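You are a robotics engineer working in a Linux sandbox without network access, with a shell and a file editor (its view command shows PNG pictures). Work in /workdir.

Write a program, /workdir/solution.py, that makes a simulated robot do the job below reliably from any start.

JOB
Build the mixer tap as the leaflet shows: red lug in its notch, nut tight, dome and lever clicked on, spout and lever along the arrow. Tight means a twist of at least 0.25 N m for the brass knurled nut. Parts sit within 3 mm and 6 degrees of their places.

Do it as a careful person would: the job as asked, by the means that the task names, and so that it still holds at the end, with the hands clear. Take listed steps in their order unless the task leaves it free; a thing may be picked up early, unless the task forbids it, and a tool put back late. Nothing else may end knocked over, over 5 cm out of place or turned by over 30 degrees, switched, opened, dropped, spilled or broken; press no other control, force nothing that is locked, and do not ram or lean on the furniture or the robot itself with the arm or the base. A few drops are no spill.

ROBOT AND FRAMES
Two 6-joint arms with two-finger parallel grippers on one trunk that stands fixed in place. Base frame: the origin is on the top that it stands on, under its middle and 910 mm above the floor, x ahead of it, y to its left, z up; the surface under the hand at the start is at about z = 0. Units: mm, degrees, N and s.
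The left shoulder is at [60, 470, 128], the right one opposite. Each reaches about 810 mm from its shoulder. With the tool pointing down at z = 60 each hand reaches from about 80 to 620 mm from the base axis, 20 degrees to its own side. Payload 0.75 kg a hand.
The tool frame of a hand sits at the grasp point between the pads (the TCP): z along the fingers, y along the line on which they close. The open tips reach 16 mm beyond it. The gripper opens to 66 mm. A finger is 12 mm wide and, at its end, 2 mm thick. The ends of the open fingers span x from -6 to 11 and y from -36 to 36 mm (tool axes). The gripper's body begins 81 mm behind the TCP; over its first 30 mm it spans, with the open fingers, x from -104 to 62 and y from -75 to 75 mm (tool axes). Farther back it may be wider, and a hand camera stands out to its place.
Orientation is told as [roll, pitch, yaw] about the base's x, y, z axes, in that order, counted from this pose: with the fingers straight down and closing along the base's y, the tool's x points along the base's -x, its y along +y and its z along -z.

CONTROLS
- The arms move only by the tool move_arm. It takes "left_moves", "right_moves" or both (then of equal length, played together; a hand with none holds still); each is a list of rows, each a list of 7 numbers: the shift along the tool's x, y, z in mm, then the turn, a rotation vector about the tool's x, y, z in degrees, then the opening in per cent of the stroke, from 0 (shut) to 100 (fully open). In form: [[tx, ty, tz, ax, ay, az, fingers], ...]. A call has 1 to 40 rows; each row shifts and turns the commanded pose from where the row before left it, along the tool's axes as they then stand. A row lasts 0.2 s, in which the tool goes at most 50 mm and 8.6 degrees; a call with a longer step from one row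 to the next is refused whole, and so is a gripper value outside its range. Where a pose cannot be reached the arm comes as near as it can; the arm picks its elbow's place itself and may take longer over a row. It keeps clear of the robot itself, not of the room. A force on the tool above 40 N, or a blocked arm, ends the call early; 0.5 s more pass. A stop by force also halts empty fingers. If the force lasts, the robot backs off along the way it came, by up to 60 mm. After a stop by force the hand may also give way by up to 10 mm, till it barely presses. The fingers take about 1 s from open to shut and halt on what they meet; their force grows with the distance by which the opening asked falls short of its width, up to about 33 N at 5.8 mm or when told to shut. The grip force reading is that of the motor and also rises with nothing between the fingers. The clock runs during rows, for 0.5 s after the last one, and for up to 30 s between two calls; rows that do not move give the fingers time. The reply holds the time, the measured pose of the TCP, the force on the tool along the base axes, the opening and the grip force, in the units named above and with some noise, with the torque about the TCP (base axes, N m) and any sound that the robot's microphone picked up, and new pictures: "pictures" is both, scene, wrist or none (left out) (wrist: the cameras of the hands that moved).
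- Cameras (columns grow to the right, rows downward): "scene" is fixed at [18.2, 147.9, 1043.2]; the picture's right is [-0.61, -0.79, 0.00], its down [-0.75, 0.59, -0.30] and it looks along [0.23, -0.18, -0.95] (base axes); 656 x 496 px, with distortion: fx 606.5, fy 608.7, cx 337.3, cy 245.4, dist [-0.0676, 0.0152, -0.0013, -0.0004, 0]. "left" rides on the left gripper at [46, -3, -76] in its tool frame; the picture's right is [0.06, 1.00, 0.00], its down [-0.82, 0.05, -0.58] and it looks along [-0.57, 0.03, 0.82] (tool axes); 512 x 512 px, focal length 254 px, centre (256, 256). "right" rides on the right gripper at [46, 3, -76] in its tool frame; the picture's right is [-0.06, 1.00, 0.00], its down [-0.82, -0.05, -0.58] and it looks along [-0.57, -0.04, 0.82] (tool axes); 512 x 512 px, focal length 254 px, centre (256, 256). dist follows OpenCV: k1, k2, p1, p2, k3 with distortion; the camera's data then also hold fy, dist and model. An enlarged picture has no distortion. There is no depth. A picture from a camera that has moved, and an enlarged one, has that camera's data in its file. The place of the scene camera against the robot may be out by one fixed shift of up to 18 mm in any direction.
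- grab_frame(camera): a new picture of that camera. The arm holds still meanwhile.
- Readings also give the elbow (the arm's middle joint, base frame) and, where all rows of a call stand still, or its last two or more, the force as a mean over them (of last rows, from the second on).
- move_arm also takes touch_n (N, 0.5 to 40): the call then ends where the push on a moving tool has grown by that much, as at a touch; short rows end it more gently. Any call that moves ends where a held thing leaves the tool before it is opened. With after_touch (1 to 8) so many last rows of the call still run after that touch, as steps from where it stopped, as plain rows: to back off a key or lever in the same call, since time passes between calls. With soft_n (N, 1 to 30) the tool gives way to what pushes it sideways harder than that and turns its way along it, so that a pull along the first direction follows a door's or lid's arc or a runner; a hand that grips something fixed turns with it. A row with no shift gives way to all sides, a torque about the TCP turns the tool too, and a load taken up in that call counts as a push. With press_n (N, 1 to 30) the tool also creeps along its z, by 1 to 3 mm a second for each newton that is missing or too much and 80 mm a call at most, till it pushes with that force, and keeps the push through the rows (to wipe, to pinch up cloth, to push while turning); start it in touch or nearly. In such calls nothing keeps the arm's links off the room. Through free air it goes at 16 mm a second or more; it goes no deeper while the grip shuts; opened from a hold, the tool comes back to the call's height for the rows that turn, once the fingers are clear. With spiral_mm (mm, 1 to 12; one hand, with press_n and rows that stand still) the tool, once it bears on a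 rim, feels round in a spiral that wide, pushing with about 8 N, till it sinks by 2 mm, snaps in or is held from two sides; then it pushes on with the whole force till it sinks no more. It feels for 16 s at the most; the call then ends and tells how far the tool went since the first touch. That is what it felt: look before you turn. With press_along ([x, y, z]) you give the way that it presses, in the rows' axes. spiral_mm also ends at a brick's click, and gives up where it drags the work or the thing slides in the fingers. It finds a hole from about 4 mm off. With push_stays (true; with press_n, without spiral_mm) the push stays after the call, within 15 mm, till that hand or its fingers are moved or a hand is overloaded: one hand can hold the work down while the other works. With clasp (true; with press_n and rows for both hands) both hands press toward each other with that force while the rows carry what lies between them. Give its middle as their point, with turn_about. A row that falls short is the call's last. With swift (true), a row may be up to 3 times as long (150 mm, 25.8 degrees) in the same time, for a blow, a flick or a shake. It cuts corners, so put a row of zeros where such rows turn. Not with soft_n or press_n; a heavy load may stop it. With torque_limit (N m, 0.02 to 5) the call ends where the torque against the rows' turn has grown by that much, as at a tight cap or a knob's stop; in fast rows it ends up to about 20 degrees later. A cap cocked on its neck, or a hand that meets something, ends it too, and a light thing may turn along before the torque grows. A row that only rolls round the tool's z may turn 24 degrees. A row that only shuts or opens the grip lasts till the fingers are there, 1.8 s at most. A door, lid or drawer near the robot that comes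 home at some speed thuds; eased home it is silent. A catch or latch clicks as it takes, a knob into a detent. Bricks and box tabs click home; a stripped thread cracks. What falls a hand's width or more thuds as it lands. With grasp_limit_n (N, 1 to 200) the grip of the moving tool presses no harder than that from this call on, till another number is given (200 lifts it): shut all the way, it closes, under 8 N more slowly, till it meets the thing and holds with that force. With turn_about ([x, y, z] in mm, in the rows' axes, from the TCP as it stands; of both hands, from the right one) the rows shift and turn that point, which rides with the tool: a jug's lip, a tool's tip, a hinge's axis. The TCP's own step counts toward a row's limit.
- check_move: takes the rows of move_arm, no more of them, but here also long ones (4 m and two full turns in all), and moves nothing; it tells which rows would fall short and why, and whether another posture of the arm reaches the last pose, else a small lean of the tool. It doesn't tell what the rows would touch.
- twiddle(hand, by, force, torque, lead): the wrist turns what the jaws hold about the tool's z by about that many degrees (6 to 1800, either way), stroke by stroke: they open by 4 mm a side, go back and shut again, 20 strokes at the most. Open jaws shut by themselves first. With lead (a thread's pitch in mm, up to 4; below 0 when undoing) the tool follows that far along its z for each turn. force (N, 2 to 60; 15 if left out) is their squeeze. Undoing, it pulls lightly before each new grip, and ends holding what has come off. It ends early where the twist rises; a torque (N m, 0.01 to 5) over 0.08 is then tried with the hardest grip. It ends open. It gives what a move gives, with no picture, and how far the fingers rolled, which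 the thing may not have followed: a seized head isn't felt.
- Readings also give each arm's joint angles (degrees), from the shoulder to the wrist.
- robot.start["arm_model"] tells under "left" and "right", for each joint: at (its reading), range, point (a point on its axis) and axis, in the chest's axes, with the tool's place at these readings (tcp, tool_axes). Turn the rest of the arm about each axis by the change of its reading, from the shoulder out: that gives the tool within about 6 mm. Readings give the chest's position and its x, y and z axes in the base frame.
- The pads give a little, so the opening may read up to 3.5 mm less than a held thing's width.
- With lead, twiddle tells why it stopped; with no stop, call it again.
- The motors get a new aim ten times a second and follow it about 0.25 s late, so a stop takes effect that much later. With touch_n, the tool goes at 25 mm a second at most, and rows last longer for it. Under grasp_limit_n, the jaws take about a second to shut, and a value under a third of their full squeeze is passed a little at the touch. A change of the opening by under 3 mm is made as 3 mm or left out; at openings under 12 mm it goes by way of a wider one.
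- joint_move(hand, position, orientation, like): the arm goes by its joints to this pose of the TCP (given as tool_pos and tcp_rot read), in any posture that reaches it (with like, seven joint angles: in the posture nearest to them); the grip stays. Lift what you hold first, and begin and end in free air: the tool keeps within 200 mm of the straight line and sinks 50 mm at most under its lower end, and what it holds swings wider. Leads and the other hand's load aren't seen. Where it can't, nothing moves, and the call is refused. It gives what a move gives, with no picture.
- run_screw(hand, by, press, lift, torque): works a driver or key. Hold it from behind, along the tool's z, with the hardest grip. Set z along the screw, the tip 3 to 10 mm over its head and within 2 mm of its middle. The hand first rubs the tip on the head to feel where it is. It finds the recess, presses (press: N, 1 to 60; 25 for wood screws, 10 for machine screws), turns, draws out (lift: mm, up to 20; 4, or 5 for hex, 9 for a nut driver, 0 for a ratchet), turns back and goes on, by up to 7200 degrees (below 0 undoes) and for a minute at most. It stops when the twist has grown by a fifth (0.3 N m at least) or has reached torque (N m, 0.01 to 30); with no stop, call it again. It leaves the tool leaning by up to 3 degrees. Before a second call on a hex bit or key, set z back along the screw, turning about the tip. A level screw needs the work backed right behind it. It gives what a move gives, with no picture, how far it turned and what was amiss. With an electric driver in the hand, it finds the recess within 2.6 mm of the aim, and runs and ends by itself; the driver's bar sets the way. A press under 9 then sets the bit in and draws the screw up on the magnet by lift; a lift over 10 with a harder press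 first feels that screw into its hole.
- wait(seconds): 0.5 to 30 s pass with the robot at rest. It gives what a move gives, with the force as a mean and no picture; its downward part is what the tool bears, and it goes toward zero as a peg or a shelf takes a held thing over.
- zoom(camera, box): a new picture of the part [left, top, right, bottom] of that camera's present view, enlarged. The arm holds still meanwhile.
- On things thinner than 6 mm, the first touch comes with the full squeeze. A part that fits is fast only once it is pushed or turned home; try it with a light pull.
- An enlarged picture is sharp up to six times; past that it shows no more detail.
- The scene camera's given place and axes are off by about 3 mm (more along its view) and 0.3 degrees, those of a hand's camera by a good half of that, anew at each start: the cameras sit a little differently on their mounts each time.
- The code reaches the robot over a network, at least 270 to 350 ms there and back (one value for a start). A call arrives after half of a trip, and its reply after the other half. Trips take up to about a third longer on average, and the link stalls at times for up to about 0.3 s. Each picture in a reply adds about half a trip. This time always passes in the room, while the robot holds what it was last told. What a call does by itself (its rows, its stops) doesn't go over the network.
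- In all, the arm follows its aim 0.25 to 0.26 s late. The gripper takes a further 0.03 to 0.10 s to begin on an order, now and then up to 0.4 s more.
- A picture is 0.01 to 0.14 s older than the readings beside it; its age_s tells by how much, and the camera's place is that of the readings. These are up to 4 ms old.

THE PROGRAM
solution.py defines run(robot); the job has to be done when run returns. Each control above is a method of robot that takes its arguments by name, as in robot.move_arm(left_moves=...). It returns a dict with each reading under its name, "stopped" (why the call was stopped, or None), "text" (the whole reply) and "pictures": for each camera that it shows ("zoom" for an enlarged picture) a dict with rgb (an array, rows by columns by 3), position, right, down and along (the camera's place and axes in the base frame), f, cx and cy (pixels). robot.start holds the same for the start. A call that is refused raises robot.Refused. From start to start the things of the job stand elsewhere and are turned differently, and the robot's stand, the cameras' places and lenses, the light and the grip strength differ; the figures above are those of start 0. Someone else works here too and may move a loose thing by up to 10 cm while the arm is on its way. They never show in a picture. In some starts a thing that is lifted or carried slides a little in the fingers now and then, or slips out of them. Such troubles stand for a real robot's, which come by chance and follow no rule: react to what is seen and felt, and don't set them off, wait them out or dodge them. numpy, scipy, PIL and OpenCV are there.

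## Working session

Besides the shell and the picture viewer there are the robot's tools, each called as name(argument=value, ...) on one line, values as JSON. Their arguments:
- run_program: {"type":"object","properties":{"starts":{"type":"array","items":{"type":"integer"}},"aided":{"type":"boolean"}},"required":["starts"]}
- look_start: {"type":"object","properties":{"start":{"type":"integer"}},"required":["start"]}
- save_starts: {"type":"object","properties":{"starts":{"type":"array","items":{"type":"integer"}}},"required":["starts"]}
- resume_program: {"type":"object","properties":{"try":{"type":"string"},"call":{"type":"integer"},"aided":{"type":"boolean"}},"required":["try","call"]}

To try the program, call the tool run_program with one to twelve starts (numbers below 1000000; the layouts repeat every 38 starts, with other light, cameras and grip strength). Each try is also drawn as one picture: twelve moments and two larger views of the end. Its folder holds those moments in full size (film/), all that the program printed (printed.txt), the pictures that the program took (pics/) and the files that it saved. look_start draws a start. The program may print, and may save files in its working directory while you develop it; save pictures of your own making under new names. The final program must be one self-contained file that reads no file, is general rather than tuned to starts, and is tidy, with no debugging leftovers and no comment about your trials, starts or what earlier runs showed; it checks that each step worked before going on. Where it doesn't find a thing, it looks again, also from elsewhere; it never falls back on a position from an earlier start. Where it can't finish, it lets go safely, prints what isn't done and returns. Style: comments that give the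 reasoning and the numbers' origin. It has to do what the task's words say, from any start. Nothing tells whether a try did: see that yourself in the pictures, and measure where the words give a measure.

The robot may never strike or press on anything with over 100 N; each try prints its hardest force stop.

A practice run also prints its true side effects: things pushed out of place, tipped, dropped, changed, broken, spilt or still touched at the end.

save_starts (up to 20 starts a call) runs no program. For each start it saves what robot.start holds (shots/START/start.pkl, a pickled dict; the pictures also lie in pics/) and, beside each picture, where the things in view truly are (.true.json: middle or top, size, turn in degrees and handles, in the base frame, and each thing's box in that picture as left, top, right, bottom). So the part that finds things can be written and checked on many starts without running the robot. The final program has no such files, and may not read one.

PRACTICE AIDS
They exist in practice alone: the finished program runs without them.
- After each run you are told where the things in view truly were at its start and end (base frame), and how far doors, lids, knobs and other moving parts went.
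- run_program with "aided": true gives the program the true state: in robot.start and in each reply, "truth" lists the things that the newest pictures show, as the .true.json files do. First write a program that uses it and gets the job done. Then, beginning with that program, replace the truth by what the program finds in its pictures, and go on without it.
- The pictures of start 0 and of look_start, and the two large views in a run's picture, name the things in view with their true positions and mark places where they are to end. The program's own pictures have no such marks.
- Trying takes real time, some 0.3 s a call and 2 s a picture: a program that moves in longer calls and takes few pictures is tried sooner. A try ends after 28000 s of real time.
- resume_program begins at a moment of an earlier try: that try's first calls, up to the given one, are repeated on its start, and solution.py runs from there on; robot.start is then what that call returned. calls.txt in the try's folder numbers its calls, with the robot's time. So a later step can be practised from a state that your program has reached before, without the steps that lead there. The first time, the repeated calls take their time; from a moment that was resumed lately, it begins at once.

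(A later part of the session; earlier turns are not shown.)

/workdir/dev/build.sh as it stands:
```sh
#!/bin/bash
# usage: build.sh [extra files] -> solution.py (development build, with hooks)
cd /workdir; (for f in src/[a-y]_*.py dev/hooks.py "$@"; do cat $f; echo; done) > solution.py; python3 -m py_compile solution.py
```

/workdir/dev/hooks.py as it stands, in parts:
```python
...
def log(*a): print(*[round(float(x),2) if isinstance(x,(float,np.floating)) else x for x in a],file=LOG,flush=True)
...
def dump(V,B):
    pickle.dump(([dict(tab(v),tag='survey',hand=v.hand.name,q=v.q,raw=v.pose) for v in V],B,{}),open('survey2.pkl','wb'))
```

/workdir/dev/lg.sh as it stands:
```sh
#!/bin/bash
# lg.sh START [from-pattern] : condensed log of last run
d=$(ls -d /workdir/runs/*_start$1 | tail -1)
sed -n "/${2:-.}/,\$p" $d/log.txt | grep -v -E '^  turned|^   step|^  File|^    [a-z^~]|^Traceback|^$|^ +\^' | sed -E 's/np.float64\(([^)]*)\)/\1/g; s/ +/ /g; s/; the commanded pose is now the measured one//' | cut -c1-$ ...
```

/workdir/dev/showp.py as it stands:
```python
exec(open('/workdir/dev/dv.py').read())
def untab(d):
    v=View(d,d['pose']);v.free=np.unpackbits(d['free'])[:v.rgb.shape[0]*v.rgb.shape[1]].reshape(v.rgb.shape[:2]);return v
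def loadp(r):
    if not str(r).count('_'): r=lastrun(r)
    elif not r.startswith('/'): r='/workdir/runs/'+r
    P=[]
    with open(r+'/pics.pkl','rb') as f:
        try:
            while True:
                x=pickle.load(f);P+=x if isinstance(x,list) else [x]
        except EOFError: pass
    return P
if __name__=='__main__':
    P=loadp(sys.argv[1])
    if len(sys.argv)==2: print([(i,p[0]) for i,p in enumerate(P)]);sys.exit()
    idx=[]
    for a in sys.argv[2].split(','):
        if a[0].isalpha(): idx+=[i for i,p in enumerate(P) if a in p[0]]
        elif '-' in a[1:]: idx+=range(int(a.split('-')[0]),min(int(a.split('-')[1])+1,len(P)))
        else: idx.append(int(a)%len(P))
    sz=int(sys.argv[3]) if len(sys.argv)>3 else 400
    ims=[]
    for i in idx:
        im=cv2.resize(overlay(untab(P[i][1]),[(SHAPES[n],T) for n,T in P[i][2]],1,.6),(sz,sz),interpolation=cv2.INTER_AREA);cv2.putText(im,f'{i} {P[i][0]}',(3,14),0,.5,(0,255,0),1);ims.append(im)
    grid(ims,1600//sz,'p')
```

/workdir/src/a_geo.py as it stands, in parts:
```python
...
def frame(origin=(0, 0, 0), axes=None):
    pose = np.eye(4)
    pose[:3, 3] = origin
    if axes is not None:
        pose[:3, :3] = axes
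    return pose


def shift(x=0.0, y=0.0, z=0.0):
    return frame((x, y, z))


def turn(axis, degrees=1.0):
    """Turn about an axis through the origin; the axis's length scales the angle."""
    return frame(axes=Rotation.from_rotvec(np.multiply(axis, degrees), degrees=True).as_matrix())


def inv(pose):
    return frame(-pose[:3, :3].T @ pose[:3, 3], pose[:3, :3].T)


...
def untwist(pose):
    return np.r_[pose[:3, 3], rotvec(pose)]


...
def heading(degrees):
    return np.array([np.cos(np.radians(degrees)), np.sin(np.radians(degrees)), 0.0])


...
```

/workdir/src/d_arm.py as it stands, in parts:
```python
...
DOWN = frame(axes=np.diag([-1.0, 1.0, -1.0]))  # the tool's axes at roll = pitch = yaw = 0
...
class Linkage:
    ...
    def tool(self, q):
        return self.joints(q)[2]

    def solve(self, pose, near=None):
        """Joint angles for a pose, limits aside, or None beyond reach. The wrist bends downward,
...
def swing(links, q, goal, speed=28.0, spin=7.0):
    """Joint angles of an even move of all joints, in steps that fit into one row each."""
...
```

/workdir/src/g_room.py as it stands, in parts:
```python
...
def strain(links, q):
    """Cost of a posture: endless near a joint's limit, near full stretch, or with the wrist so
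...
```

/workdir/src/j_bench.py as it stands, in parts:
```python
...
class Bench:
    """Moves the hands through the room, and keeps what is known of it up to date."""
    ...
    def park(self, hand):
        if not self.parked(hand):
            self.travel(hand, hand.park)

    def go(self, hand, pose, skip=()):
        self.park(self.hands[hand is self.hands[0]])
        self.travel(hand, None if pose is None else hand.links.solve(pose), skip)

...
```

```bash
cd /workdir; dev/lg.sh 5 calibrated | head -75
```

```text
calibrated [ 365.26 29.09 68.82 0.71 -0.34 -151.5 ] [0.84 0.46 1.88 1.08 0.83 0.41 0.41 0.63] [ 1. -0.21 -0.11 -0.36 -1.78 -0.61] [-1.27 -0.17 -0.18 -0.62 2.95 -1.55]
 recognise spout [(0.57, 89), (0.57, 89), (0.32, 76), (0.11, 95), (0.05, 90), (0.04, 86)]
inspect spout 0.58 1118 mid [ 270. -275. 32.] tilt 90 yaw 15
post 0.27 [ 398.23 -195.92 13.92 -6.97 6.22 -92.14]
 recognise nut [(0.69, 21), (0.69, 21), (0.69, 21), (0.69, 21), (0.69, 21), (0.69, 21), (0.69, 21), (0.69, 21), (0.69, 21)]
inspect nut 0.69 924 mid [235. 357. 22.] tilt 22 yaw -92
 recognise dome [(0.75, 0), (0.75, 0), (0.75, 0), (0.75, 0), (0.75, 0), (0.75, 0), (0.51, 2), (0.4, 171), (0.4, 172)]
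inspect dome 0.74 646 mid [305. 206. 39.] tilt 1 yaw -90
 recognise cartridge [(0.68, 89), (0.68, 89), (0.68, 89), (0.68, 89), (0.68, 91), (0.67, 91), (0.67, 91), (0.67, 91), (0.67, 91)]
 red 0.21
inspect cartridge 0.64 649 mid [103. 305. 15.] tilt 90 yaw -94
 recognise lever [(0.67, 1), (0.67, 1), (0.67, 1), (0.67, 1), (0.67, 1), (0.67, 1), (0.67, 1), (0.67, 1), (0.67, 1)]
inspect lever 0.67 985 mid [356. 301. 29.] tilt 1 yaw 16
===== spout 190.5 123.5
choose spout 3.91 ('right', 19.4, 'lean', 73.0, 'way', 0)
 refit spout 0.6 266 1 [-1.47 0.17 -0.14 0.15 0.39 -0.22]
 shut spout t=211.3 gap=20.4 F=[ 1.9 -0.4 3.8] T=[-0.16 0.1 0.08]
 refit spout 0.52 102 1 [ 0.1 -0.33 0.55 -0.68 0.74 1. ]
 refit spout 0.6 104 1 [-0.37 -0.21 -0.57 0.9 -0.35 0.44]
 block 0.58 63 1 top moved [-0.34 1.51 -0.35] [ 0.27 -0.01 -0.11]
 above [ 0.27 -0.3 96.5 0.17 0.23 0.15] t=232.2 gap=20.4 F=[-1.7 -0.3 -2.5] T=[0.02 0. 0. ]
 refit spout 0.54 102 1 [-0.01 -0.03 -0.15 0.12 -0.05 0.1 ]
 hang 86 [ 0.31 -0.73 86.45 0.19 -0. 0.27] t=233.6 gap=20.4 F=[ 0.6 0.2 -1.1] T=[-0.07 -0.09 0.01]
 refit spout 0.56 103 1 [ 0.49 -0.02 0.04 -0. -0.39 0.99]
 hang 74 [ 0.99 -0.88 72.64 -0.21 -0.56 1.02] t=235.9 gap=20.4 F=[ 0.7 0.8 -1.5] T=[ 0.01 -0.01 0.06]
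 refit spout 0.52 105 1 [-0.36 1.76 0.51 0.78 0.32 0.36]
 hang 62 [ 0.79 1.09 61.43 0.9 -0.15 0.45] t=245.4 gap=20.4 F=[-2.1 -1. -5.2] T=[-0.16 0.07 -0.08]
 !! t=251.8 gap=41.8 F=[-0.6 -1.2 -2.4] T=[0.03 0. 0.12] stopped in row 5 (right hand): the arm was blocked (hand on something outside) []
<run_path>.Trouble: stopped in row 5 (right hand): the arm was blocked (hand on something outside)
TROUBLE Trouble('stopped in row 5 (right hand): the arm was blocked (hand on something outside)')
 block 0.39 1203 1 top moved [1.23 3.66 0.14] [ 0.19 -0.04 0.84]
check spout 0.53 719 [ 0.33 0.12 10.7 -0.19 -0.1 2.49]
stroke spout -2 60.89 ('left', 'lean', 8.0, 'arc', -2)
 refit spout 0.45 313 1 [-0.03 -2.27 -0.39 -0.94 0.27 -0.29]
 shut spout t=289.4 gap=54.6 F=[-0.5 0.8 2.7] T=[ 0. 0.02 -0.01]
 press 5 {} [ 0.46 -0.82 10.09 -0.24 0.18 2.09] t=292.6 gap=54.6 F=[ 0.1 -1.2 6.5] T=[ 0.36 -0.02 0.01]
 press 1 {} [ 0.41 -0.91 10.19 -0.24 0.18 1.99] t=294.7 gap=54.6 F=[-0.7 -0.3 1.5] T=[ 0.05 -0.24 0.06]
 refit spout 0.54 254 1 [-0.22 -1.64 -0.46 -1.2 0.54 0.16]
 swivelled [ 0.55 0.02 10.21 -0.04 0.17 -0.44] t=306.6 gap=54.6 F=[-6.5 3.4 -5.9] T=[ 0.11 -0.16 0.02]
 press 10 {} [-0.01 3.47 8.84 1.36 0.28 -0.83] t=308.7 gap=54.6 F=[-5.4 4.1 6.4] T=[ 0.23 0.25 -0.09]
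 press 14 {} [-0.05 4.13 8.9 1.85 0.28 -0.83] t=310.7 gap=54.6 F=[-7.5 7.1 13.6] T=[ 0.25 0.18 -0.05]
 press 18 {} [-0.32 6.12 7.68 2.55 0.38 -0.81] t=312.8 gap=54.6 F=[-9. 8.7 16.4] T=[ 0.27 0.15 -0.08]
 press 22 {} [-0.62 8.8 6.04 3.75 0.38 -0.81] t=314.9 gap=54.6 F=[-8.7 9. 20.7] T=[ 0.25 0.28 -0.12]
 press 26 {} [-0.69 9.38 5.79 4.05 0.39 -0.81] t=316.9 gap=54.6 F=[-9.4 10.8 26. ] T=[ 0.2 0.39 -0.16]
 !! t=319.0 gap=54.6 F=[-11.6 14.1 30.2] T=[ 0.16 0.54 -0.29] None ['heard: snap']
 press 30 {} [-0.2 9.45 4.96 4.45 0.29 -0.93] t=319.0 gap=54.6 F=[-11.6 14.1 30.2] T=[ 0.16 0.54 -0.29]
 press 1 {} [-0.32 8.54 4.57 2.75 0.09 -0.96] t=321.5 gap=54.6 F=[-6.6 6.1 7.7] T=[-0.43 0.05 -0.14]
 block 0.54 1567 1 top moved [-1.4 3.49 0.74] [-0.38 0.14 -0.54]
check spout 0.46 780 [ 0.28 -0.3 9.31 0.04 -0.5 1.4 ]
===== cartridge 333.9 270.1
choose cartridge 10.12 ('left', 35.2, 'lean', 32.0, 'way', 3.8)
 !! t=345.2 gap=57.5 F=[-0.4 0.4 1.4] T=[-0.01 -0.08 0.08] None ["left hand out of reach, approached as far as the arm can: row 20 (row 20: the arm would meet the robot's
 refit cartridge 0.66 329 1 [-1.78 1.85 -0.27 -0.28 -0.08 1.89]
 !! t=346.8 gap=57.5 F=[-0.1 -0.8 1.2] T=[ 0.04 -0.03 0.01] None ["left hand out of reach, approached as far as the arm can: row 1 (row 1: the arm would meet the robot's 
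 !! t=347.8 gap=57.5 F=[-1. 0.1 0.2] T=[ 0.01 -0.1 0.07] None ["left hand out of reach, approached as far as the arm can: row 1 (row 1: the arm would meet the robot's bod
 !! t=348.9 gap=57.5 F=[-0.3 -0.4 2.3] T=[ 0.04 -0.04 0.06] None ["left hand out of reach, approached as far as the arm can: row 1 (row 1: the arm would meet the robot's 
 !! t=349.9 gap=57.5 F=[-1. -0.5 0.9] T=[ 0.02 -0.05 0.05] None ["left hand out of reach, approached as far as the arm can: row 1 (row 1: the arm would meet the robot's b
 !! t=351.0 gap=57.5 F=[-0.4 -0.2 1.2] T=[ 0.03 -0.05 0.03] None ["left hand out of reach, approached as far as the arm can: row 1 (row 1: the arm would meet the robot's 
 !! t=352.1 gap=57.5 F=[ 0.7 -0.3 1.7] T=[ 0.02 -0.05 0.06] None ["left hand out of reach, approached as far as the arm can: row 1 (row 1: the arm would meet the robot's 
 !! t=353.2 gap=57.5 F=[-0.7 0. 0.9] T=[ 0.03 -0.03 0.07] None ["left hand out of reach, approached as far as the arm can: row 1 (row 1: the arm would meet the robot's bo
 !! t=354.2 gap=57.5 F=[-0.1 -0.5 1.8] T=[ 0.04 -0.07 0.07] None ["left hand out of reach, approached as far as the arm can: row 1 (row 1: the arm would meet the robot's 
 !! t=355.3 gap=57.5 F=[0. 0.1 1.4] T=[ 0.04 -0.03 0.06] None ["left hand out of reach, approached as far as the arm can: row 1 (row 1: the arm would meet the robot's bod
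 !! t=356.4 gap=57.5 F=[0. 0.5 0.3] T=[ 0. -0.06 0.06] None ["left hand out of reach, approached as far as the arm can: row 1 (row 1: the arm would meet the robot's body;
 !! t=357.4 gap=57.5 F=[-0.7 -0.5 1.1] T=[ 0.05 -0.05 0.02] None ["left hand out of reach, approached as far as the arm can: row 1 (row 1: the arm would meet the robot's 
 !! t=358.5 gap=57.5 F=[0.3 0. 1.3] T=[ 0.01 -0.04 0.05] None ["left hand out of reach, approached as far as the arm can: row 1 (row 1: the arm would meet the robot's bod
 !! t=359.6 gap=57.5 F=[0.8 0.1 1.5] T=[ 0.04 -0.03 0.01] None ["left hand out of reach, approached as far as the arm can: row 1 (row 1: the arm would meet the robot's bo
 !! t=360.6 gap=57.5 F=[ 0.3 -0.3 0.8] T=[ 0.01 -0.04 0.04] None ["left hand out of reach, approached as far as the arm can: row 1 (row 1: the arm would meet the robot's 
 !! t=361.7 gap=57.5 F=[ 0. -0.4 1.3] T=[ 0.01 -0.05 0.04] None ["left hand out of reach, approached as far as the arm can: row 1 (row 1: the arm would meet the robot's b
 !! t=362.7 gap=57.5 F=[-0.4 0.3 0.3] T=[ 0.01 -0.04 0.03] None ["left hand out of reach, approached as far as the arm can: row 1 (row 1: the arm would meet the robot's b
 !! t=363.8 gap=57.5 F=[ 0.2 -0.7 0.7] T=[0.02 0. 0.03] None ["left hand out of reach, approached as far as the arm can: row 1 (row 1: the arm would meet the robot's body
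 shut cartridge t=365.9 gap=0.0 F=[0.5 0.5 0.8] T=[ 0.02 -0.01 0.02]
<run_path>.Missing: cartridge
TROUBLE Missing('cartridge')
 recognise cartridge [(0.57, 88), (0.57, 88), (0.55, 90), (0.55, 90), (0.55, 90), (0.54, 90), (0.54, 90), (0.23, 100), (0.23, 101)]
 red 0.19
```

```bash
cd /workdir; dev/lg.sh 25 calibrated | grep -v -E '^ (refit|press|shut|stroke -)|recognise' | head -70;  dev/lg.sh 8 calibrated | grep -v -E '^ (refit|press|shut|stroke -)|recognise' | head -70
```

```text
calibrated [ 256.52 22.99 64.27 4.59 -0.06 -173.83] [0.69 0.77 1.03 1.97 1.61 0.96 0.63 1.67] [-0.5 0.02 0.65 -1.46 -0.45 -2.23] [-1.86 -0.15 0.07 4.58 -0.25 3.29]
inspect spout 0.46 1400 mid [ 296. -229. 68.] tilt 1 yaw 2
post 0.17 [153.84 459.36 5.06 8.76 0.75 -1.21]
inspect nut 0.67 956 mid [212. 331. 17.] tilt 14 yaw -85
inspect dome 0.57 614 mid [ 260. -131. 37.] tilt 0 yaw -91
 red 0.62
inspect cartridge 0.51 772 mid [142. 265. 39.] tilt 1 yaw 117
inspect lever 0.38 568 mid [ 296. -229. 41.] tilt 38 yaw 10
===== spout 263.5 198.5
choose spout 0.81 ('right', 54.4, 'lean', 10.0, 'way', 0)
 block 0.39 415 1 top moved [ 0.86 0.99 -0.03] [ 0.17 -0.1 0.1 ]
 above [ 0.37 -0.06 96.58 0.29 -0.34 -0.07] t=304.1 gap=52.8 F=[ 2.9 8. -0.2] T=[-0.07 -0.28 0.04]
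 !! t=326.1 gap=52.8 F=[ -5.8 -14.9 27.6] T=[-0.33 0.89 0.26] None ['heard: snap']
 block 0.47 1545 1 top moved [-0.55 -2.03 1.41] [0.04 0.13 0.31]
check spout 0.55 775 [-0.22 0.38 12.11 0.13 0.16 -0.74]
stroke spout 1 -inf None
<run_path>.Trouble: neither hand can reach the spout on the tap
TROUBLE Trouble('neither hand can reach the spout on the tap')
 block 0.48 1542 1 top moved [-0.24 0.07 0.33] [ 0.03 -0.08 0.02]
check spout 0.54 767 [-0.14 0.07 11.53 -0. 0.08 -0.11]
===== cartridge 275.6 354.5
choose cartridge 0.06 ('left', 35.2, 'lean', 0.0, 'way', 0)
 block 0.45 837 1 top moved [-0.43 -0.71 -1.85] [-0.19 -0.07 -0.39]
 above [-0.4 -0.07 98.04 -0.35 -0.11 -0.16] t=383.8 gap=33.6 F=[ 2.4 -2.9 1.1] T=[0.08 0.07 0.01]
 block 0.53 2154 1 top moved [-0.48 -0.38 0.56] [0.01 0.11 0.14]
 red 0.78 0.0
check cartridge 0.51 616 [-0.36 0.19 65.05 -0.41 -0.09 -1.08]
===== nut 402.7 361.7
choose nut 0.38 ('left', 48.7, 'lean', 10.0, 'way', 0)
 !! t=419.1 gap=0.0 F=[-1.7 2. -1.4] T=[-0.07 -0.09 -0.01] stopped in row 7 (left hand): the held thing left the tool []
<run_path>.Trouble: stopped in row 7 (left hand): the held thing left the tool
TROUBLE Trouble('stopped in row 7 (left hand): the held thing left the tool')
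inspect nut 0.73 999 mid [264. 244. 20.] tilt 1 yaw -89
choose nut 0.46 ('left', 48.7, 'lean', 0.0, 'way', 0)
 ~~~~~~~~~~^^^^^^^^^^^^^^^^^^^^^^^^^^^^^^^^^^^^^^
<run_path>.Missing: nut
TROUBLE Missing('nut')
inspect nut 0.04 891 mid [258. 250. 26.] tilt 27 yaw -88
inspect nut 0.8 999 mid [219. 176. 21.] tilt 0 yaw -90
choose nut 0.43 ('left', 48.7, 'lean', 0.0, 'way', 0)
 block 0.42 896 1 top moved [ 0.18 0.24 -0.43] [ 0.18 -0.32 -0.13]
 above [-0.07 -0.24 95.72 -0.13 -0.09 60.01] t=528.0 gap=47.2 F=[ 2.3 -7.6 0.1] T=[ 0.15 0.04 -0.01]
 block 0.51 2062 1 top moved [-0.39 -0.06 0.4 ] [-0.17 0.3 0.47]
check nut 0.66 881 [-0.06 -0.04 85.57 -0.23 -0. 59.86]
stroke nut -300 353.21 ('left', 'lean', 0.0, 'arc', -300)
 !! t=560.5 gap=47.2 F=[-0.2 0.5 -1.2] T=[0.05 0.3 0.02] stopped in row 7 (left hand): the torque grew by the amount asked []
 !! t=726.3 gap=46.8 F=[ 0.4 -2.7 3.4] T=[ 0.18 0.3 -0.1 ] stopped in row 16 (left hand): the torque grew by the amount asked []
 block 0.53 2040 1 top moved [-1.37 0.5 -0.15] [ 0.08 0.04 -1.3 ]
check nut 0.68 831 [ -0.28 0.02 80.88 0.22 0.21 177.09]
===== dome 742.9 361.7
choose dome 0.53 ('right', 55.2, 'lean', 16.0, 'way', 0)
 block 0.46 821 1 top moved [0.51 1.04 0.29] [ 0.22 0.19 -0.28]
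 above [ -0.58 0.45 112.24 -0.06 0.06 90.07] t=784.1 gap=53.2 F=[ 0.1 2. -1.8] T=[-0.02 0.07 0. ]
 !! t=796.3 gap=53.2 F=[-3.4 -6.9 17. ] T=[-0.1 0.18 0. ] None ['heard: snap']
 block 0.46 1817 1 top moved [ 0.29 -0.07 0.67] [-0.01 -0.12 0.29]
check dome 0.42 557 [-0.32 -0.06 63.7 -0.2 0.16 89.17]
===== lever 750.2 809.7
choose lever 1.2 ('right', 45, 'lean', 16.0, 'way', 0)
 ~~~~~~~~~~^^^^^^^^^^^^^^^^^^^^^^^^^^^^^^^^^^^^^^
<run_path>.Missing: lever
TROUBLE Missing('lever')
inspect lever 0.05 763 mid [ 297. -231. 34.] tilt 162 yaw 14
inspect lever 0.4 295 mid [ 500. -102. 27.] tilt 80 yaw -87
choose lever inf None
choose lever inf None
<run_path>.Trouble: neither hand can take the lever
TROUBLE Trouble('neither hand can take the lever')
inspect lever 0.58 60 mid [ 502. -104. 22.] tilt 82 yaw -93
inspect lever 0.9 16 mid [518. -29. 27.] tilt 123 yaw 86
inspect lever 0.23 703 mid [308. -54. 15.] tilt 134 yaw 169
calibrated [232.29 28.24 64.21 0.34 0.12 2.53] [0.49 0.47 0.74 0.67 1.16 1.13 1.04 1.14] [ 0.67 0.66 0.02 -3.88 0.92 -3.63] [-1.16 0.67 -0.38 2.95 0.5 -1.4 ]
inspect spout 0.51 1108 mid [ 291. -302. 21.] tilt 86 yaw 99
post 0.35 [ 340.11 -225.21 6.99 10.06 0.98 -10.18]
inspect nut 0.8 997 mid [276. 257. 22.] tilt 0 yaw -90
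inspect dome 0.75 639 mid [ 180. -100. 34.] tilt 0 yaw -90
 red 0.56
inspect cartridge 0.65 762 mid [191. 225. 40.] tilt 0 yaw 85
inspect lever 0.68 950 mid [267. 341. 12.] tilt 30 yaw 1
===== spout 186.8 121.4
choose spout 10.71 ('right', 54.4, 'lean', 32.0, 'way', 4.0)
 block 0.6 665 1 top moved [-2.13 -0.52 -0.9 ] [-0.12 0.57 0.1 ]
 above [ 0.44 0.12 97.75 -0.06 0.04 90.03] t=223.6 gap=52.8 F=[ 0.3 8.1 -2.1] T=[-0.3 -0.01 -0.01]
 !! t=242.8 gap=52.8 F=[-0.6 4.3 3.9] T=[-0.16 -0.02 0.02] stopped in row 5 (right hand): it sank and bears again, or is held from two sides ['the right tool went since t
 block 0.64 1461 1 top moved [ 1.64 -0.39 0.65] [ 0.15 -0.73 -0.17]
check spout 0.62 750 [-1.22 -1.84 9.37 -0.44 2.06 90.66]
stroke spout -91 149.14 ('left', 'lean', 0.0, 'arc', -91)
 swivelled [0.41 0.82 9.66 0.32 0.05 0.15] t=299.8 gap=52.8 F=[-2.2 6.3 0.7] T=[-0.18 -0.37 0.24]
 !! t=309.9 gap=52.8 F=[-4.1 10.9 26.5] T=[0.4 0.22 0.09] None ['heard: snap']
 block 0.64 1599 1 top moved [ 0.38 0.23 -0.25] [-0.1 -0.11 0.23]
check spout 0.6 772 [ 0.31 0.59 9.23 0.35 -0.02 -1.03]
===== cartridge 322.3 269.5
choose cartridge 0.07 ('left', 35.2, 'lean', 0.0, 'way', 0)
 ~~~~~~~~~~^^^^^^^^^^^^^^^^^^^^^^^^^^^^^^^^^^^^^^
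<run_path>.Missing: cartridge
TROUBLE Missing('cartridge')
 red 0.0
inspect cartridge 0.07 547 mid [191. 219. 35.] tilt 13 yaw 1
 red 0.54
inspect cartridge 0.67 759 mid [219. 146. 41.] tilt 0 yaw 86
choose cartridge 0.4 ('left', 35.2, 'lean', 8.0, 'way', 0)
 block 0.49 915 1 top moved [ 0.04 -0.28 -0.04] [-0.26 0.22 0.03]
 above [-0.12 -0.13 98.18 0.16 0.22 -0.1 ] t=388.7 gap=33.6 F=[ 0.3 -2.2 1.3] T=[ 0.02 -0.06 0. ]
 block 0.6 2539 1 top moved [0.19 0.02 0.63] [ 0.3 -0.21 0.01]
 red 0.31 0.0
check cartridge 0.62 500 [ 0.26 0.45 64.4 -0.14 -0.01 -1.59]
===== nut 405.4 269.5
choose nut 0.4 ('left', 48.7, 'lean', 0.0, 'way', 0)
 block 0.53 868 1 top moved [-0.06 -0.12 -0.56] [-0.23 0.28 -0.03]
 above [ -0.56 0.46 95.98 -0.04 0.27 -120.13] t=441.4 gap=46.7 F=[ 0.7 -0.6 -0.4] T=[ 0.08 0.02 -0.01]
 block 0.57 2454 1 top moved [ 0.15 -0.22 0.49] [ 0.25 -0.28 0.02]
check nut 0.66 896 [ 0.19 0.28 87.11 2.19 7.76 -119.82]
stroke nut -300 352.94 ('left', 'lean', 0.0, 'arc', -300)
 !! t=541.3 gap=46.1 F=[ 1. 0.4 -0.4] T=[ 0.11 0.07 -0.06] stopped in row 33 (left hand): the torque grew by the amount asked []
 !! t=674.1 gap=46.1 F=[-0.2 1. -2.1] T=[-0.14 -0.06 -0.19] stopped in row 24 (left hand): the torque grew by the amount asked []
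 block 0.59 2366 1 top moved [ 0.1 -0.4 -0.13] [-0.02 -0.1 0.97]
check nut 0.69 843 [ 0.35 0.02 80.41 -0.43 -0.04 -52.09]
===== dome 694.9 269.5
choose dome 0.18 ('left', 55.2, 'lean', 8.0, 'way', 0)
 block 0.55 887 1 top moved [-0.11 0.26 -0.42] [-0.25 -0.08 -0.01]
 above [ 0.46 -0.1 111.1 -0.1 0.16 -60.35] t=736.7 gap=53.4 F=[ 3. -6.2 0.6] T=[0.09 0. 0. ]
 !! t=752.3 gap=53.1 F=[-2. 6.4 26.5] T=[ 0.29 0.16 -0.05] None ['heard: snap']
 block 0.56 2131 1 top moved [ 0.08 -0.35 0.39] [ 0.23 -0.01 0.06]
check dome 0.62 557 [ 0.27 -0.08 63.65 -0.34 0.18 -60.76]
===== lever 765.4 269.5
choose lever 0.4 ('left', 45, 'lean', 0.0, 'way', 0)
 block 0.51 552 1 top moved [-0.15 0.25 -0.23] [-0.01 0.12 0.04]
 above [ -0.14 0.15 133.9 -0.17 0.05 0.09] t=794.2 gap=43.5 F=[ 2.4 -6.9 0.6] T=[ 0.07 0.13 -0.04]
 !! t=803.4 gap=43.8 F=[ 1.5 -4.5 16. ] T=[0.5 0.21 0.02] None ['heard: snap']
 block 0.44 1697 1 top moved [ 0.48 -0.09 0.05] [ 0.25 0.23 -0.31]
check lever 0.61 1062 [ 0.06 0.69 118.44 -0.78 -0.87 0.65]
 block 0.61 1808 1 top moved [-0.1 -0.16 0.16] [-0.08 -0.09 0.11]
check spout 0.56 452 [ 0.56 0.18 10.28 -1.11 0.36 -1.38]
```

```bash
cd /workdir; python3 dev/showp.py 0 | cut -c1-2500; grep -m2 "out of reach" runs/019_start5/log.txt | cut -c1-900; head -5 runs/019_start0/calls.txt | cut -c1-300; ls runs/019_start0/film
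```

```text
[(0, 'insp spout'), (1, 'insp spout'), (2, 'insp nut'), (3, 'insp nut'), (4, 'insp dome'), (5, 'insp dome'), (6, 'insp cartridge'), (7, 'insp cartridge'), (8, 'insp lever'), (9, 'insp lever'), (10, 'refit spout'), (11, 'refit spout'), (12, 'refit spout'), (13, 'block'), (14, 'refit spout'), (15, 'refit spout'), (16, 'refit spout'), (17, 'block'), (18, 'block'), (19, 'check spout'), (20, 'check spout'), (21, 'refit spout'), (22, 'refit spout'), (23, 'block'), (24, 'block'), (25, 'check spout'), (26, 'check spout'), (27, 'refit cartridge'), (28, 'insp cartridge'), (29, 'insp cartridge'), (30, 'insp cartridge'), (31, 'insp cartridge'), (32, 'refit cartridge'), (33, 'refit cartridge'), (34, 'refit cartridge'), (35, 'block'), (36, 'block'), (37, 'block'), (38, 'check cartridge'), (39, 'check cartridge'), (40, 'refit nut'), (41, 'refit nut'), (42, 'refit nut'), (43, 'block'), (44, 'block'), (45, 'block'), (46, 'check nut'), (47, 'check nut'), (48, 'refit nut'), (49, 'refit nut'), (50, 'refit nut'), (51, 'refit nut'), (52, 'block'), (53, 'block'), (54, 'check nut'), (55, 'check nut'), (56, 'refit dome'), (57, 'refit dome'), (58, 'refit dome'), (59, 'block'), (60, 'block'), (61, 'block'), (62, 'check dome'), (63, 'check dome'), (64, 'insp lever'), (65, 'insp lever'), (66, 'insp lever'), (67, 'insp lever'), (68, 'insp lever'), (69, 'insp lever'), (70, 'insp lever'), (71, 'insp lever'), (72, 'insp lever'), (73, 'insp lever'), (74, 'insp lever'), (75, 'insp lever'), (76, 'insp lever'), (77, 'insp lever'), (78, 'insp lever'), (79, 'insp lever'), (80, 'insp lever'), (81, 'insp lever'), (82, 'insp lever'), (83, 'insp lever'), (84, 'insp lever'), (85, 'insp lever'), (86, 'insp lever'), (87, 'insp lever'), (88, 'insp lever'), (89, 'insp lever'), (90, 'insp lever'), (91, 'insp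 lever')]
    !! t=345.2 gap=57.5 F=[-0.4  0.4  1.4] T=[-0.01 -0.08  0.08] None ["left hand out of reach, approached as far as the arm can: row 20 (row 20: the arm would meet the robot's body; short by 7.0 mm and 2.0 degrees)"]
    !! t=346.8 gap=57.5 F=[-0.1 -0.8  1.2] T=[ 0.04 -0.03  0.01] None ["left hand out of reach, approached as far as the arm can: row 1 (row 1: the arm would meet the robot's body; short by 3.0 mm and 1.0 degrees)"]
1 5.1 s move_arm
2 9.2 s move_arm
3 13.3 s move_arm
4 13.7 s grab_frame
5 16.4 s move_arm
00_0s.png
01_25s.png
02_53s.png
03_117s.png
04_171s.png
05_236s.png
06_299s.png
07_372s.png
08_470s.png
09_628s.png
10_783s.png
11_919s.png
```

```bash
cd /workdir; python3 dev/showp.py 0 8-20,62,63,66 400
```

```text
(no output)
```

View /workdir/v/p.png

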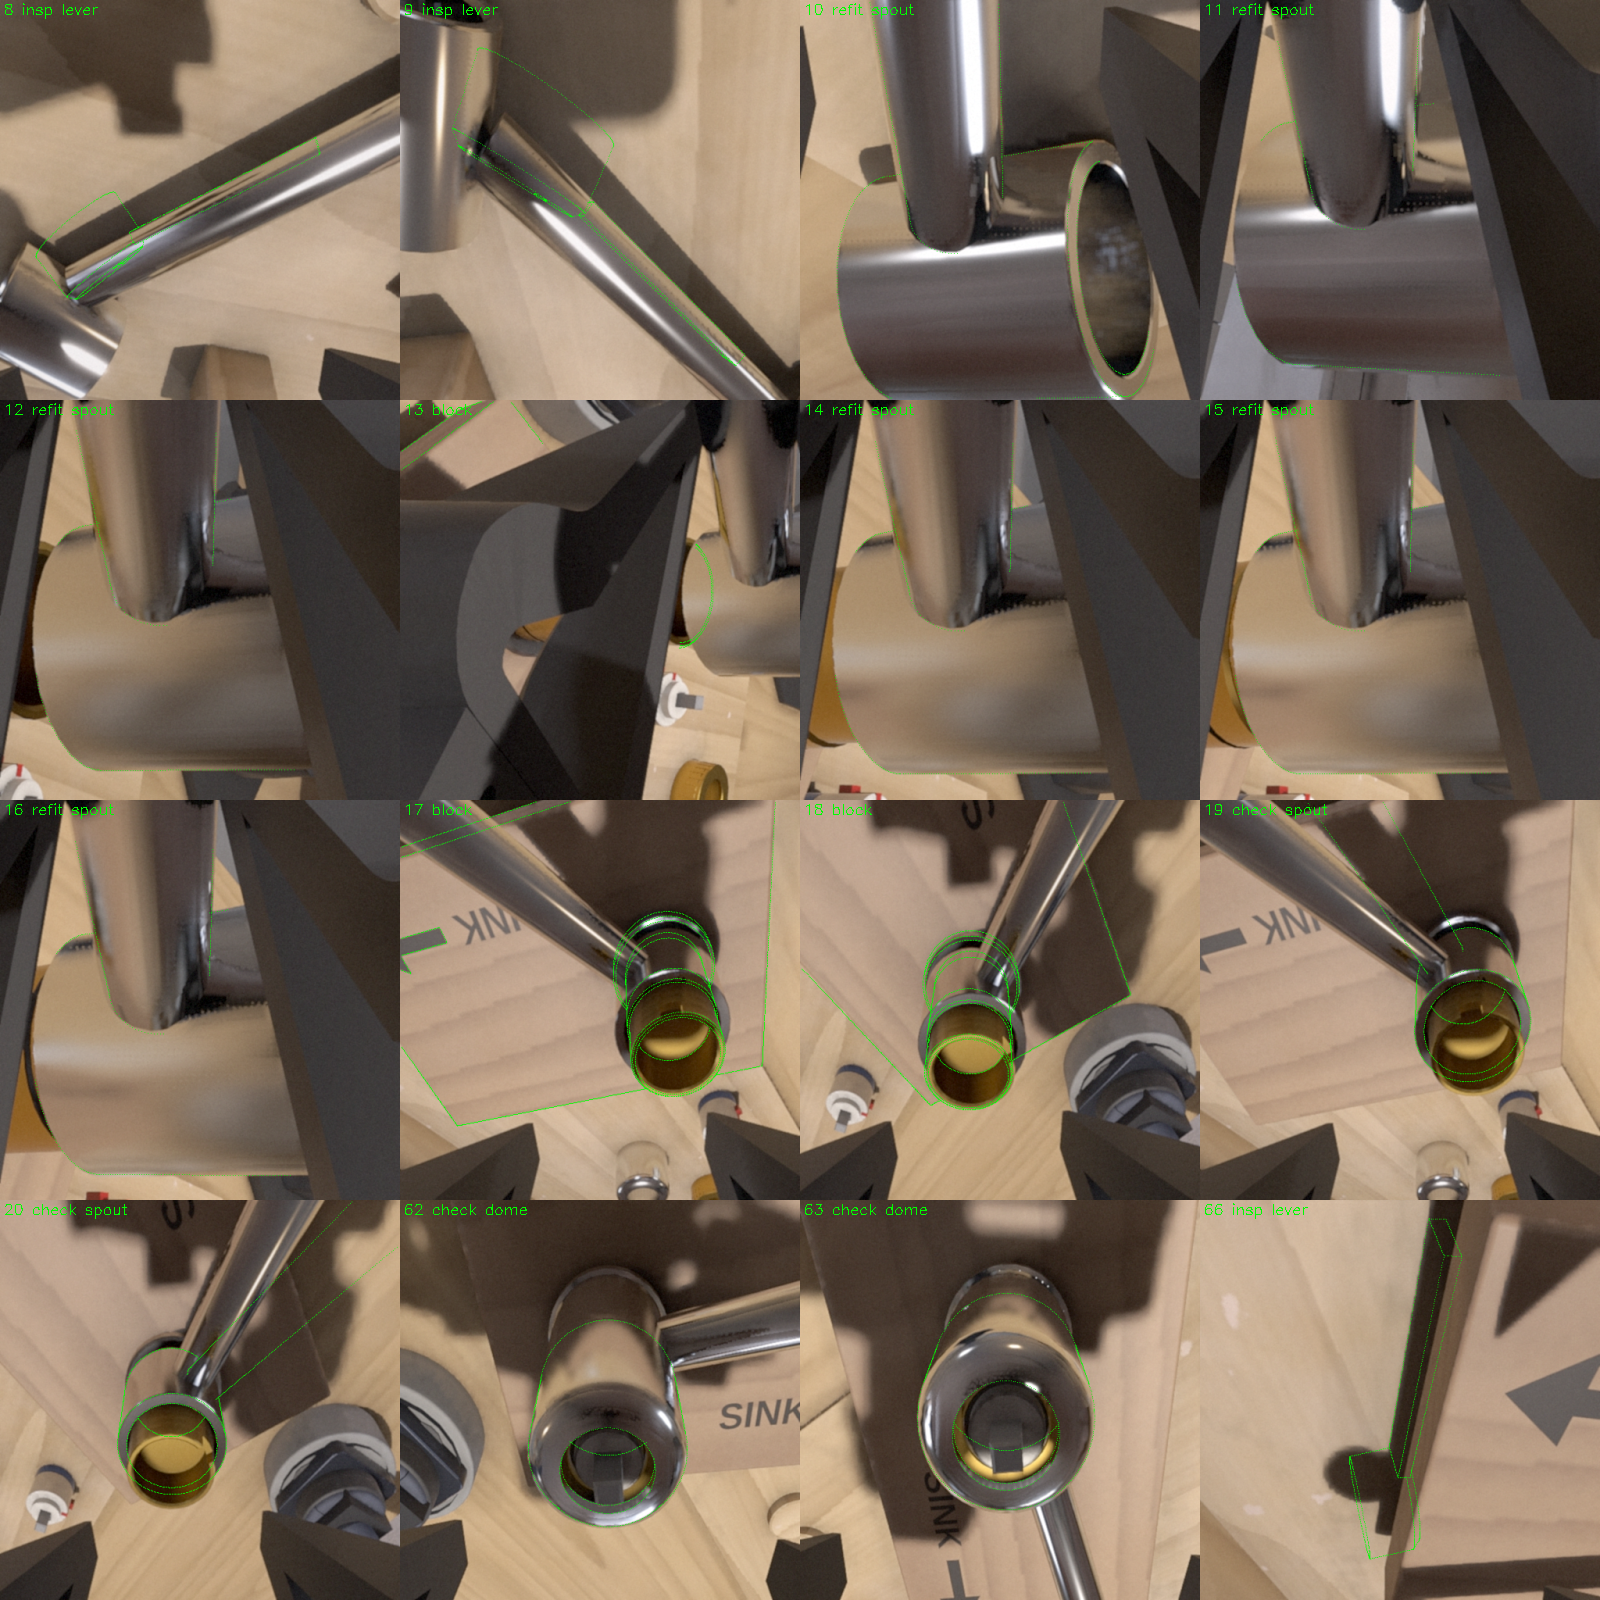

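```bash
cd /workdir; awk '$2>228 && $2<262' runs/019_start0/calls.txt | tr '\n' ';'; echo; awk '$2>228 && $2<256' runs/019_start5/calls.txt | tr '\n' ';'; ls runs/019_start0/pics | sed -n 25,50p | tr '\n' ' '; cat runs/019_start0/printed.txt | tail -5
```

```text
73 232.1 s move_arm;74 232.6 s zoom;75 233.1 s zoom;76 234.9 s move_arm;77 236.2 s move_arm;78 237.4 s move_arm;79 238.7 s move_arm;80 239.9 s move_arm;81 241.5 s move_arm;82 241.9 s zoom;83 243.7 s move_arm;84 244.1 s zoom;85 245.7 s move_arm;86 246.1 s zoom;87 248.0 s move_arm;88 250.3 s move_arm;89 256.4 s move_arm;90 256.8 s zoom;91 260.2 s move_arm;92 260.6 s zoom;
76 228.4 s move_arm;77 229.6 s move_arm;78 230.9 s move_arm;79 232.2 s move_arm;80 233.6 s move_arm;81 234.0 s zoom;82 235.9 s move_arm;83 236.2 s zoom;84 237.9 s move_arm;85 239.1 s move_arm;86 240.4 s move_arm;87 241.6 s move_arm;88 242.9 s move_arm;89 244.1 s move_arm;90 245.4 s move_arm;91 245.7 s zoom;92 247.6 s move_arm;93 249.9 s move_arm;94 251.8 s move_arm;95 254.1 s move_arm;031_right.json 031_right.png 034_right.json 034_right.png 036_right.json 036_right.png 039_right.json 039_right.png 041_right.json 041_right.png 044_right.json 044_right.png 046_right.json 046_right.png 049_right.json 049_right.png 051_right.json 051_right.png 054_zoom.json 054_zoom.png 056_zoom.json 056_zoom.png 060_zoom.json 060_zoom.png 063_zoom.json 063_zoom.png Stopped: the lever is not home. Not done: lever.
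```

```bash
cd /workdir; cp solution.py /tmp/sol_v1.py; cat > solution.py <<'E'
import numpy as np
from PIL import Image
def run(robot):
    ims=[]
    def snap(tag,r=None):
        a=robot.zoom(camera='scene',box=[330,130,490,290])['pictures']['zoom']['rgb']
        b=robot.grab_frame(camera='right')['pictures']['right']['rgb']
        ims.append(np.hstack([np.array(Image.fromarray(x).resize((400,400))) for x in(a,b)]))
        if r: print(tag,r['right_tool_pos'],r['right_tcp_rot'],r['right_force'],r['right_wrist_torque'],r['right_finger_gap'],r['stopped'])
    snap('a')
    g=100*41.4/66
    r=robot.move_arm(right_moves=[[0,0,0,0,0,0,g]]*3);snap('open',r)
    for k in range(6):
        r=robot.move_arm(right_moves=[[0,0,-8,0,0,0,g],[0,0,0,0,0,0,g]]);snap('back',r)
    Image.fromarray(np.vstack([np.hstack(ims[i:i+2]) for i in range(0,8,2)])).save('seq.png')
E
```

```text
(no output)
```

resume_program(try="019_start0", call=86)

```text
start 0: the program ran to its end; ended at 264 s after 23 calls; force stops 0; side effects: tap spout is still touched; picture: runs/020_start0/film.png
truly, at the start (base frame, mm): tap body block middle [226.0, -31.0, 84.0], turned -19.0 degrees; tap cartridge middle [195.0, 138.0, 42.0], turned -85.0 degrees; swivel spout middle [295.0, -255.0, 34.0], turned 154.0 degrees; brass knurled nut middle [258.0, 241.0, 23.0], turned 177.0 degrees; chrome dome cover middle [295.0, 152.0, 36.0], turned 71.0 degrees; tap lever middle [344.0, 345.0, 28.0], turned 91.0 degrees; tap parts board middle [289.0, -15.0, 40.0], turned -91.0 degrees; tap leaflet middle [612.0, -30.0, 133.0], turned -98.0 degrees
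truly, at the end (base frame, mm): tap body block middle [226.0, -31.0, 84.0], turned -19.0 degrees; tap cartridge middle [195.0, 138.0, 42.0], turned -85.0 degrees; swivel spout middle [189.0, -92.0, 170.0], turned -76.0 degrees; brass knurled nut middle [258.0, 241.0, 23.0], turned 177.0 degrees; chrome dome cover middle [295.0, 152.0, 36.0], turned 71.0 degrees; tap lever middle [344.0, 345.0, 28.0], turned 91.0 degrees; tap parts board middle [289.0, -15.0, 40.0], turned -91.0 degrees; tap leaflet middle [612.0, -30.0, 133.0], turned -98.0 degrees
open [173.5, -99.8, 176.7] [73.6, 23.2, 69.2] [-0.5, -1.0, -0.2] [-0.02, 0.0, 0.0] 41.3 None
back [178.4, -101.0, 177.2] [73.8, 23.2, 69.2] [-2.9, -2.6, -1.2] [0.02, -0.06, -0.15] 41.6 None
back [184.8, -103.2, 178.4] [73.8, 23.2, 69.3] [-3.2, -2.7, -3.7] [0.05, -0.08, -0.08] 41.6 None
back [192.9, -105.4, 181.0] [73.7, 23.3, 69.2] [-2.8, -2.6, -3.0] [0.03, -0.07, -0.1] 41.6 None
back [199.8, -107.1, 182.3] [73.7, 23.3, 69.3] [-4.1, -2.5, -2.4] [0.1, -0.09, -0.11] 41.6 None
back [207.9, -108.5, 184.1] [73.7, 23.4, 69.3] [-3.4, -1.7, -3.9] [0.06, -0.09, -0.1] 41.6 None
back [215.1, -110.6, 186.5] [73.6, 23.4, 69.3] [-3.3, -3.2, -2.3] [0.06, -0.08, -0.04] 41.6 None
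```

View /workdir/runs/020_start0/seq.png

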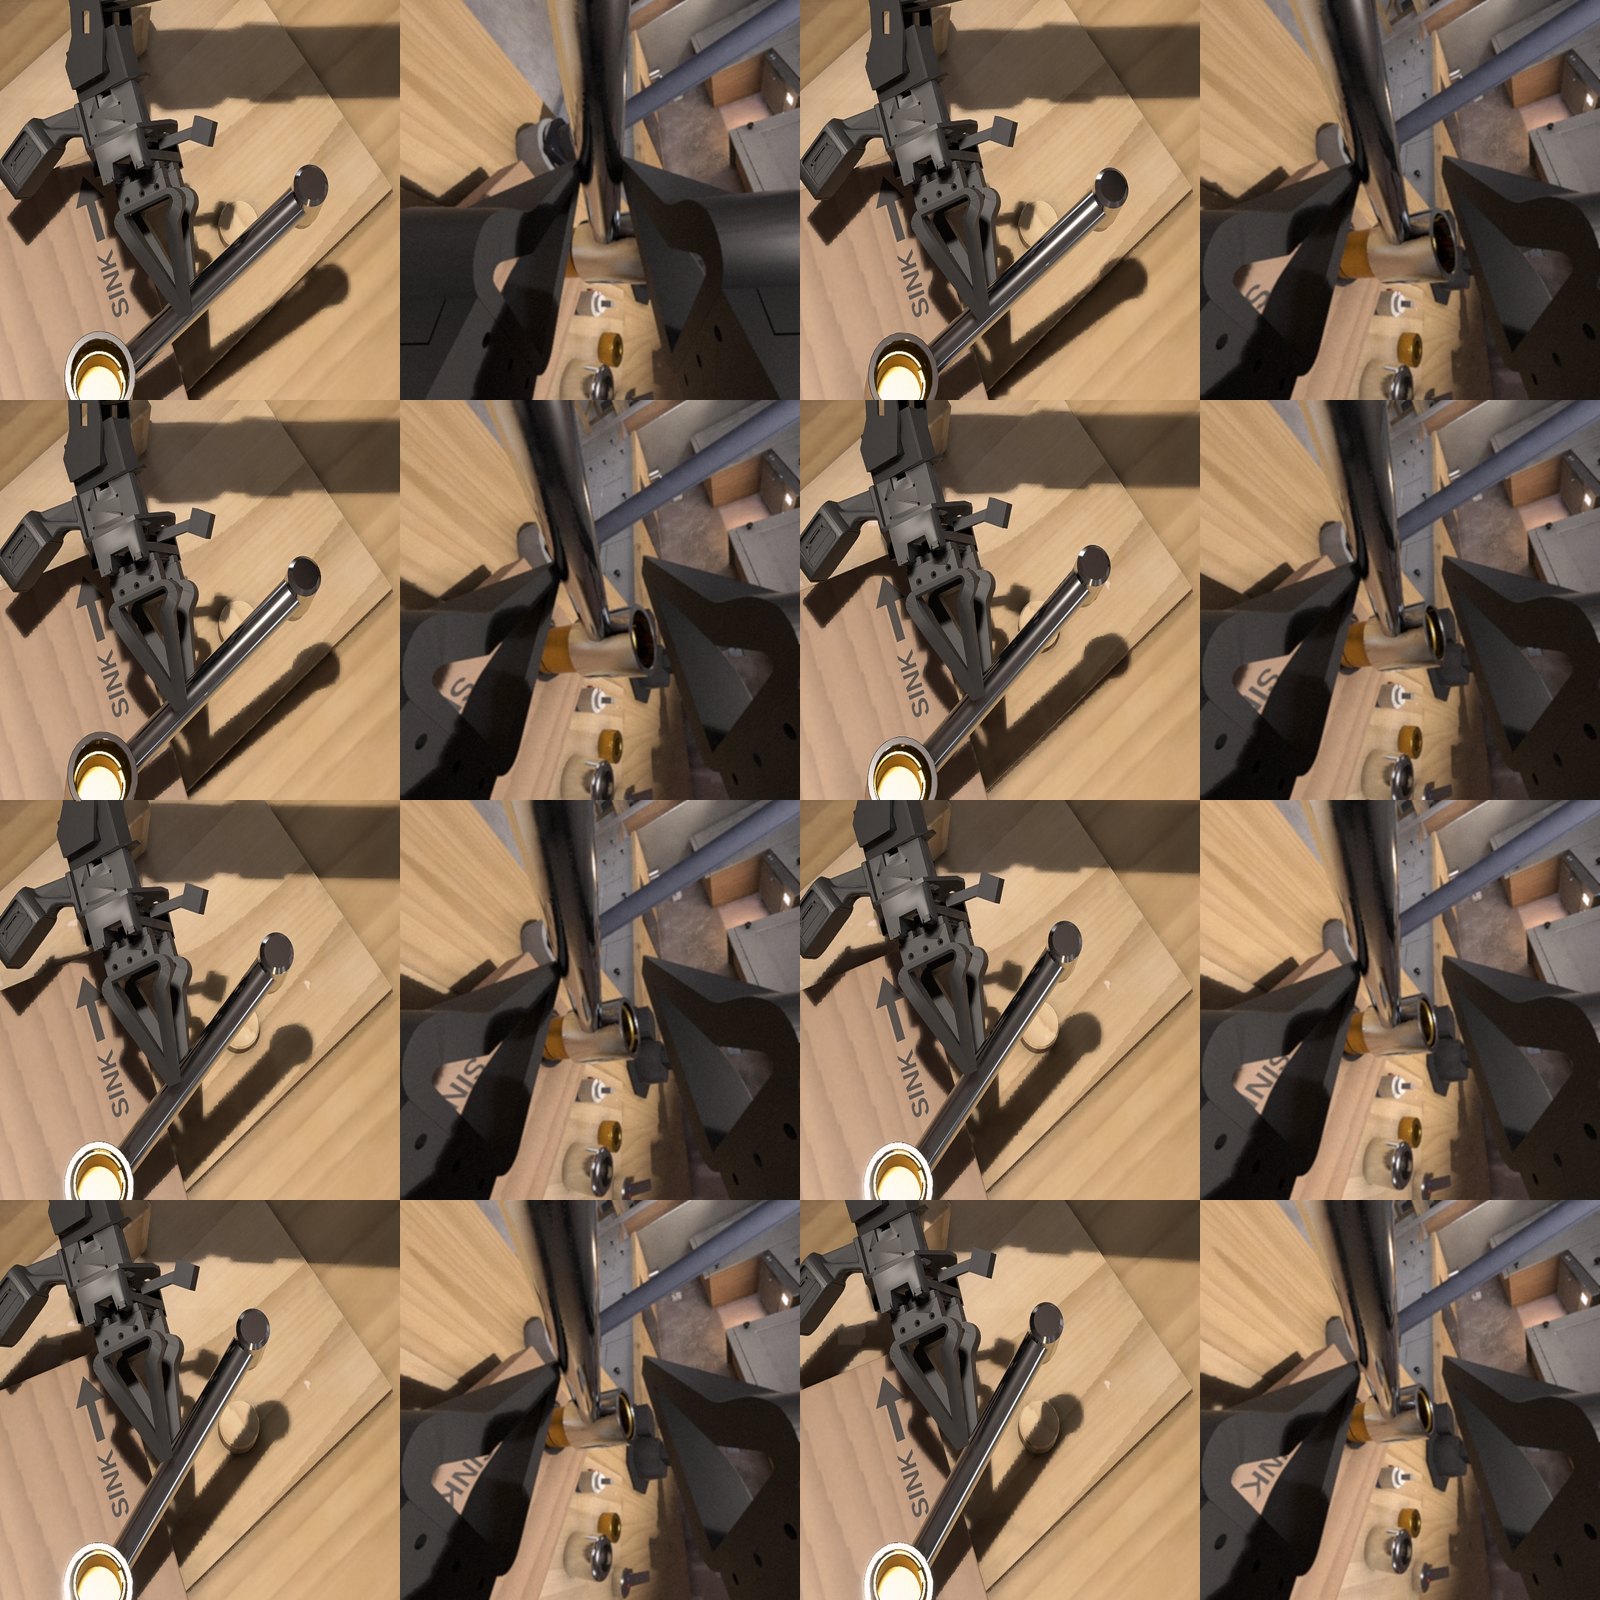

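```bash
cd /workdir; cat > dev/t_probe.py <<'E'
def run(robot):
    job=Bench(robot);rng=np.random.default_rng(1);data=[]
    for h in job.hands: job.park(h)
    h=job.hands[0]
    job.go(h,shift(250,300,150)@DOWN)
    first=True
    def ask(poses):
        rows=[np.r_[untwist(inv(a)@b),100].tolist() for a,b in zip([h.pose]+poses,poses)]
        return robot.check_move(left_moves=rows)
    n=0
    while n<900:
        kind=rng.integers(2)
        a=rng.uniform(-150,150) if kind==0 else rng.uniform(-30,130)
        p=(np.array([60,470,0]) if kind==0 else np.zeros(3))+heading(a)*(rng.uniform(110,260) if kind==0 else rng.uniform(60,220))+Z*rng.choice([rng.uniform(10,60),rng.uniform(10,300)])
        T=frame(p)@turn(heading(rng.uniform(0,360)),rng.uniform(0,62))@turn(Z,rng.uniform(0,360))@DOWN
        q=h.links.solve(T)
        if strain(h.links,q)==np.inf or abs(q[0]-h.q[0])>110: continue
        path=swing(h.links,h.q,q,90,25)
        poses=[h.links.tool(x) for x in path]
        if len(poses)>40: continue
        try: r=ask(poses)
        except robot.Refused as e:
            log('refused',e);continue
        if n<6: log(len(poses),r['text'][:900])
        data.append((q,T,len(poses),r['text']));n+=1
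    pickle.dump(data,open('probe.pkl','wb'))
E
dev/build.sh dev/t_probe.py
```

```text
(no output)
```

run_program(starts=[5])

```text
start 5: the program ran to its end; ended at 328 s after 903 calls; force stops 0; side effects: none; picture: runs/021_start5/film.png
truly, at the start (base frame, mm): tap body block middle [308.0, 5.0, 84.0], turned -151.0 degrees; tap cartridge middle [94.0, 307.0, 16.0], turned -93.0 degrees; swivel spout middle [272.0, -270.0, 30.0], turned 16.0 degrees; brass knurled nut middle [227.0, 360.0, 22.0], turned -127.0 degrees; chrome dome cover middle [299.0, 209.0, 36.0], turned -89.0 degrees; tap lever middle [350.0, 305.0, 28.0], turned 16.0 degrees; tap parts board middle [296.0, 14.0, 40.0], turned -89.0 degrees; tap leaflet middle [567.0, -132.0, 133.0], turned -91.0 degrees
truly, at the end (base frame, mm): tap body block middle [308.0, 5.0, 84.0], turned -151.0 degrees; tap cartridge middle [94.0, 307.0, 16.0], turned -93.0 degrees; swivel spout middle [272.0, -270.0, 30.0], turned 16.0 degrees; brass knurled nut middle [227.0, 360.0, 22.0], turned -127.0 degrees; chrome dome cover middle [299.0, 209.0, 36.0], turned -89.0 degrees; tap lever middle [350.0, 305.0, 28.0], turned 16.0 degrees; tap parts board middle [296.0, 14.0, 40.0], turned -89.0 degrees
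```

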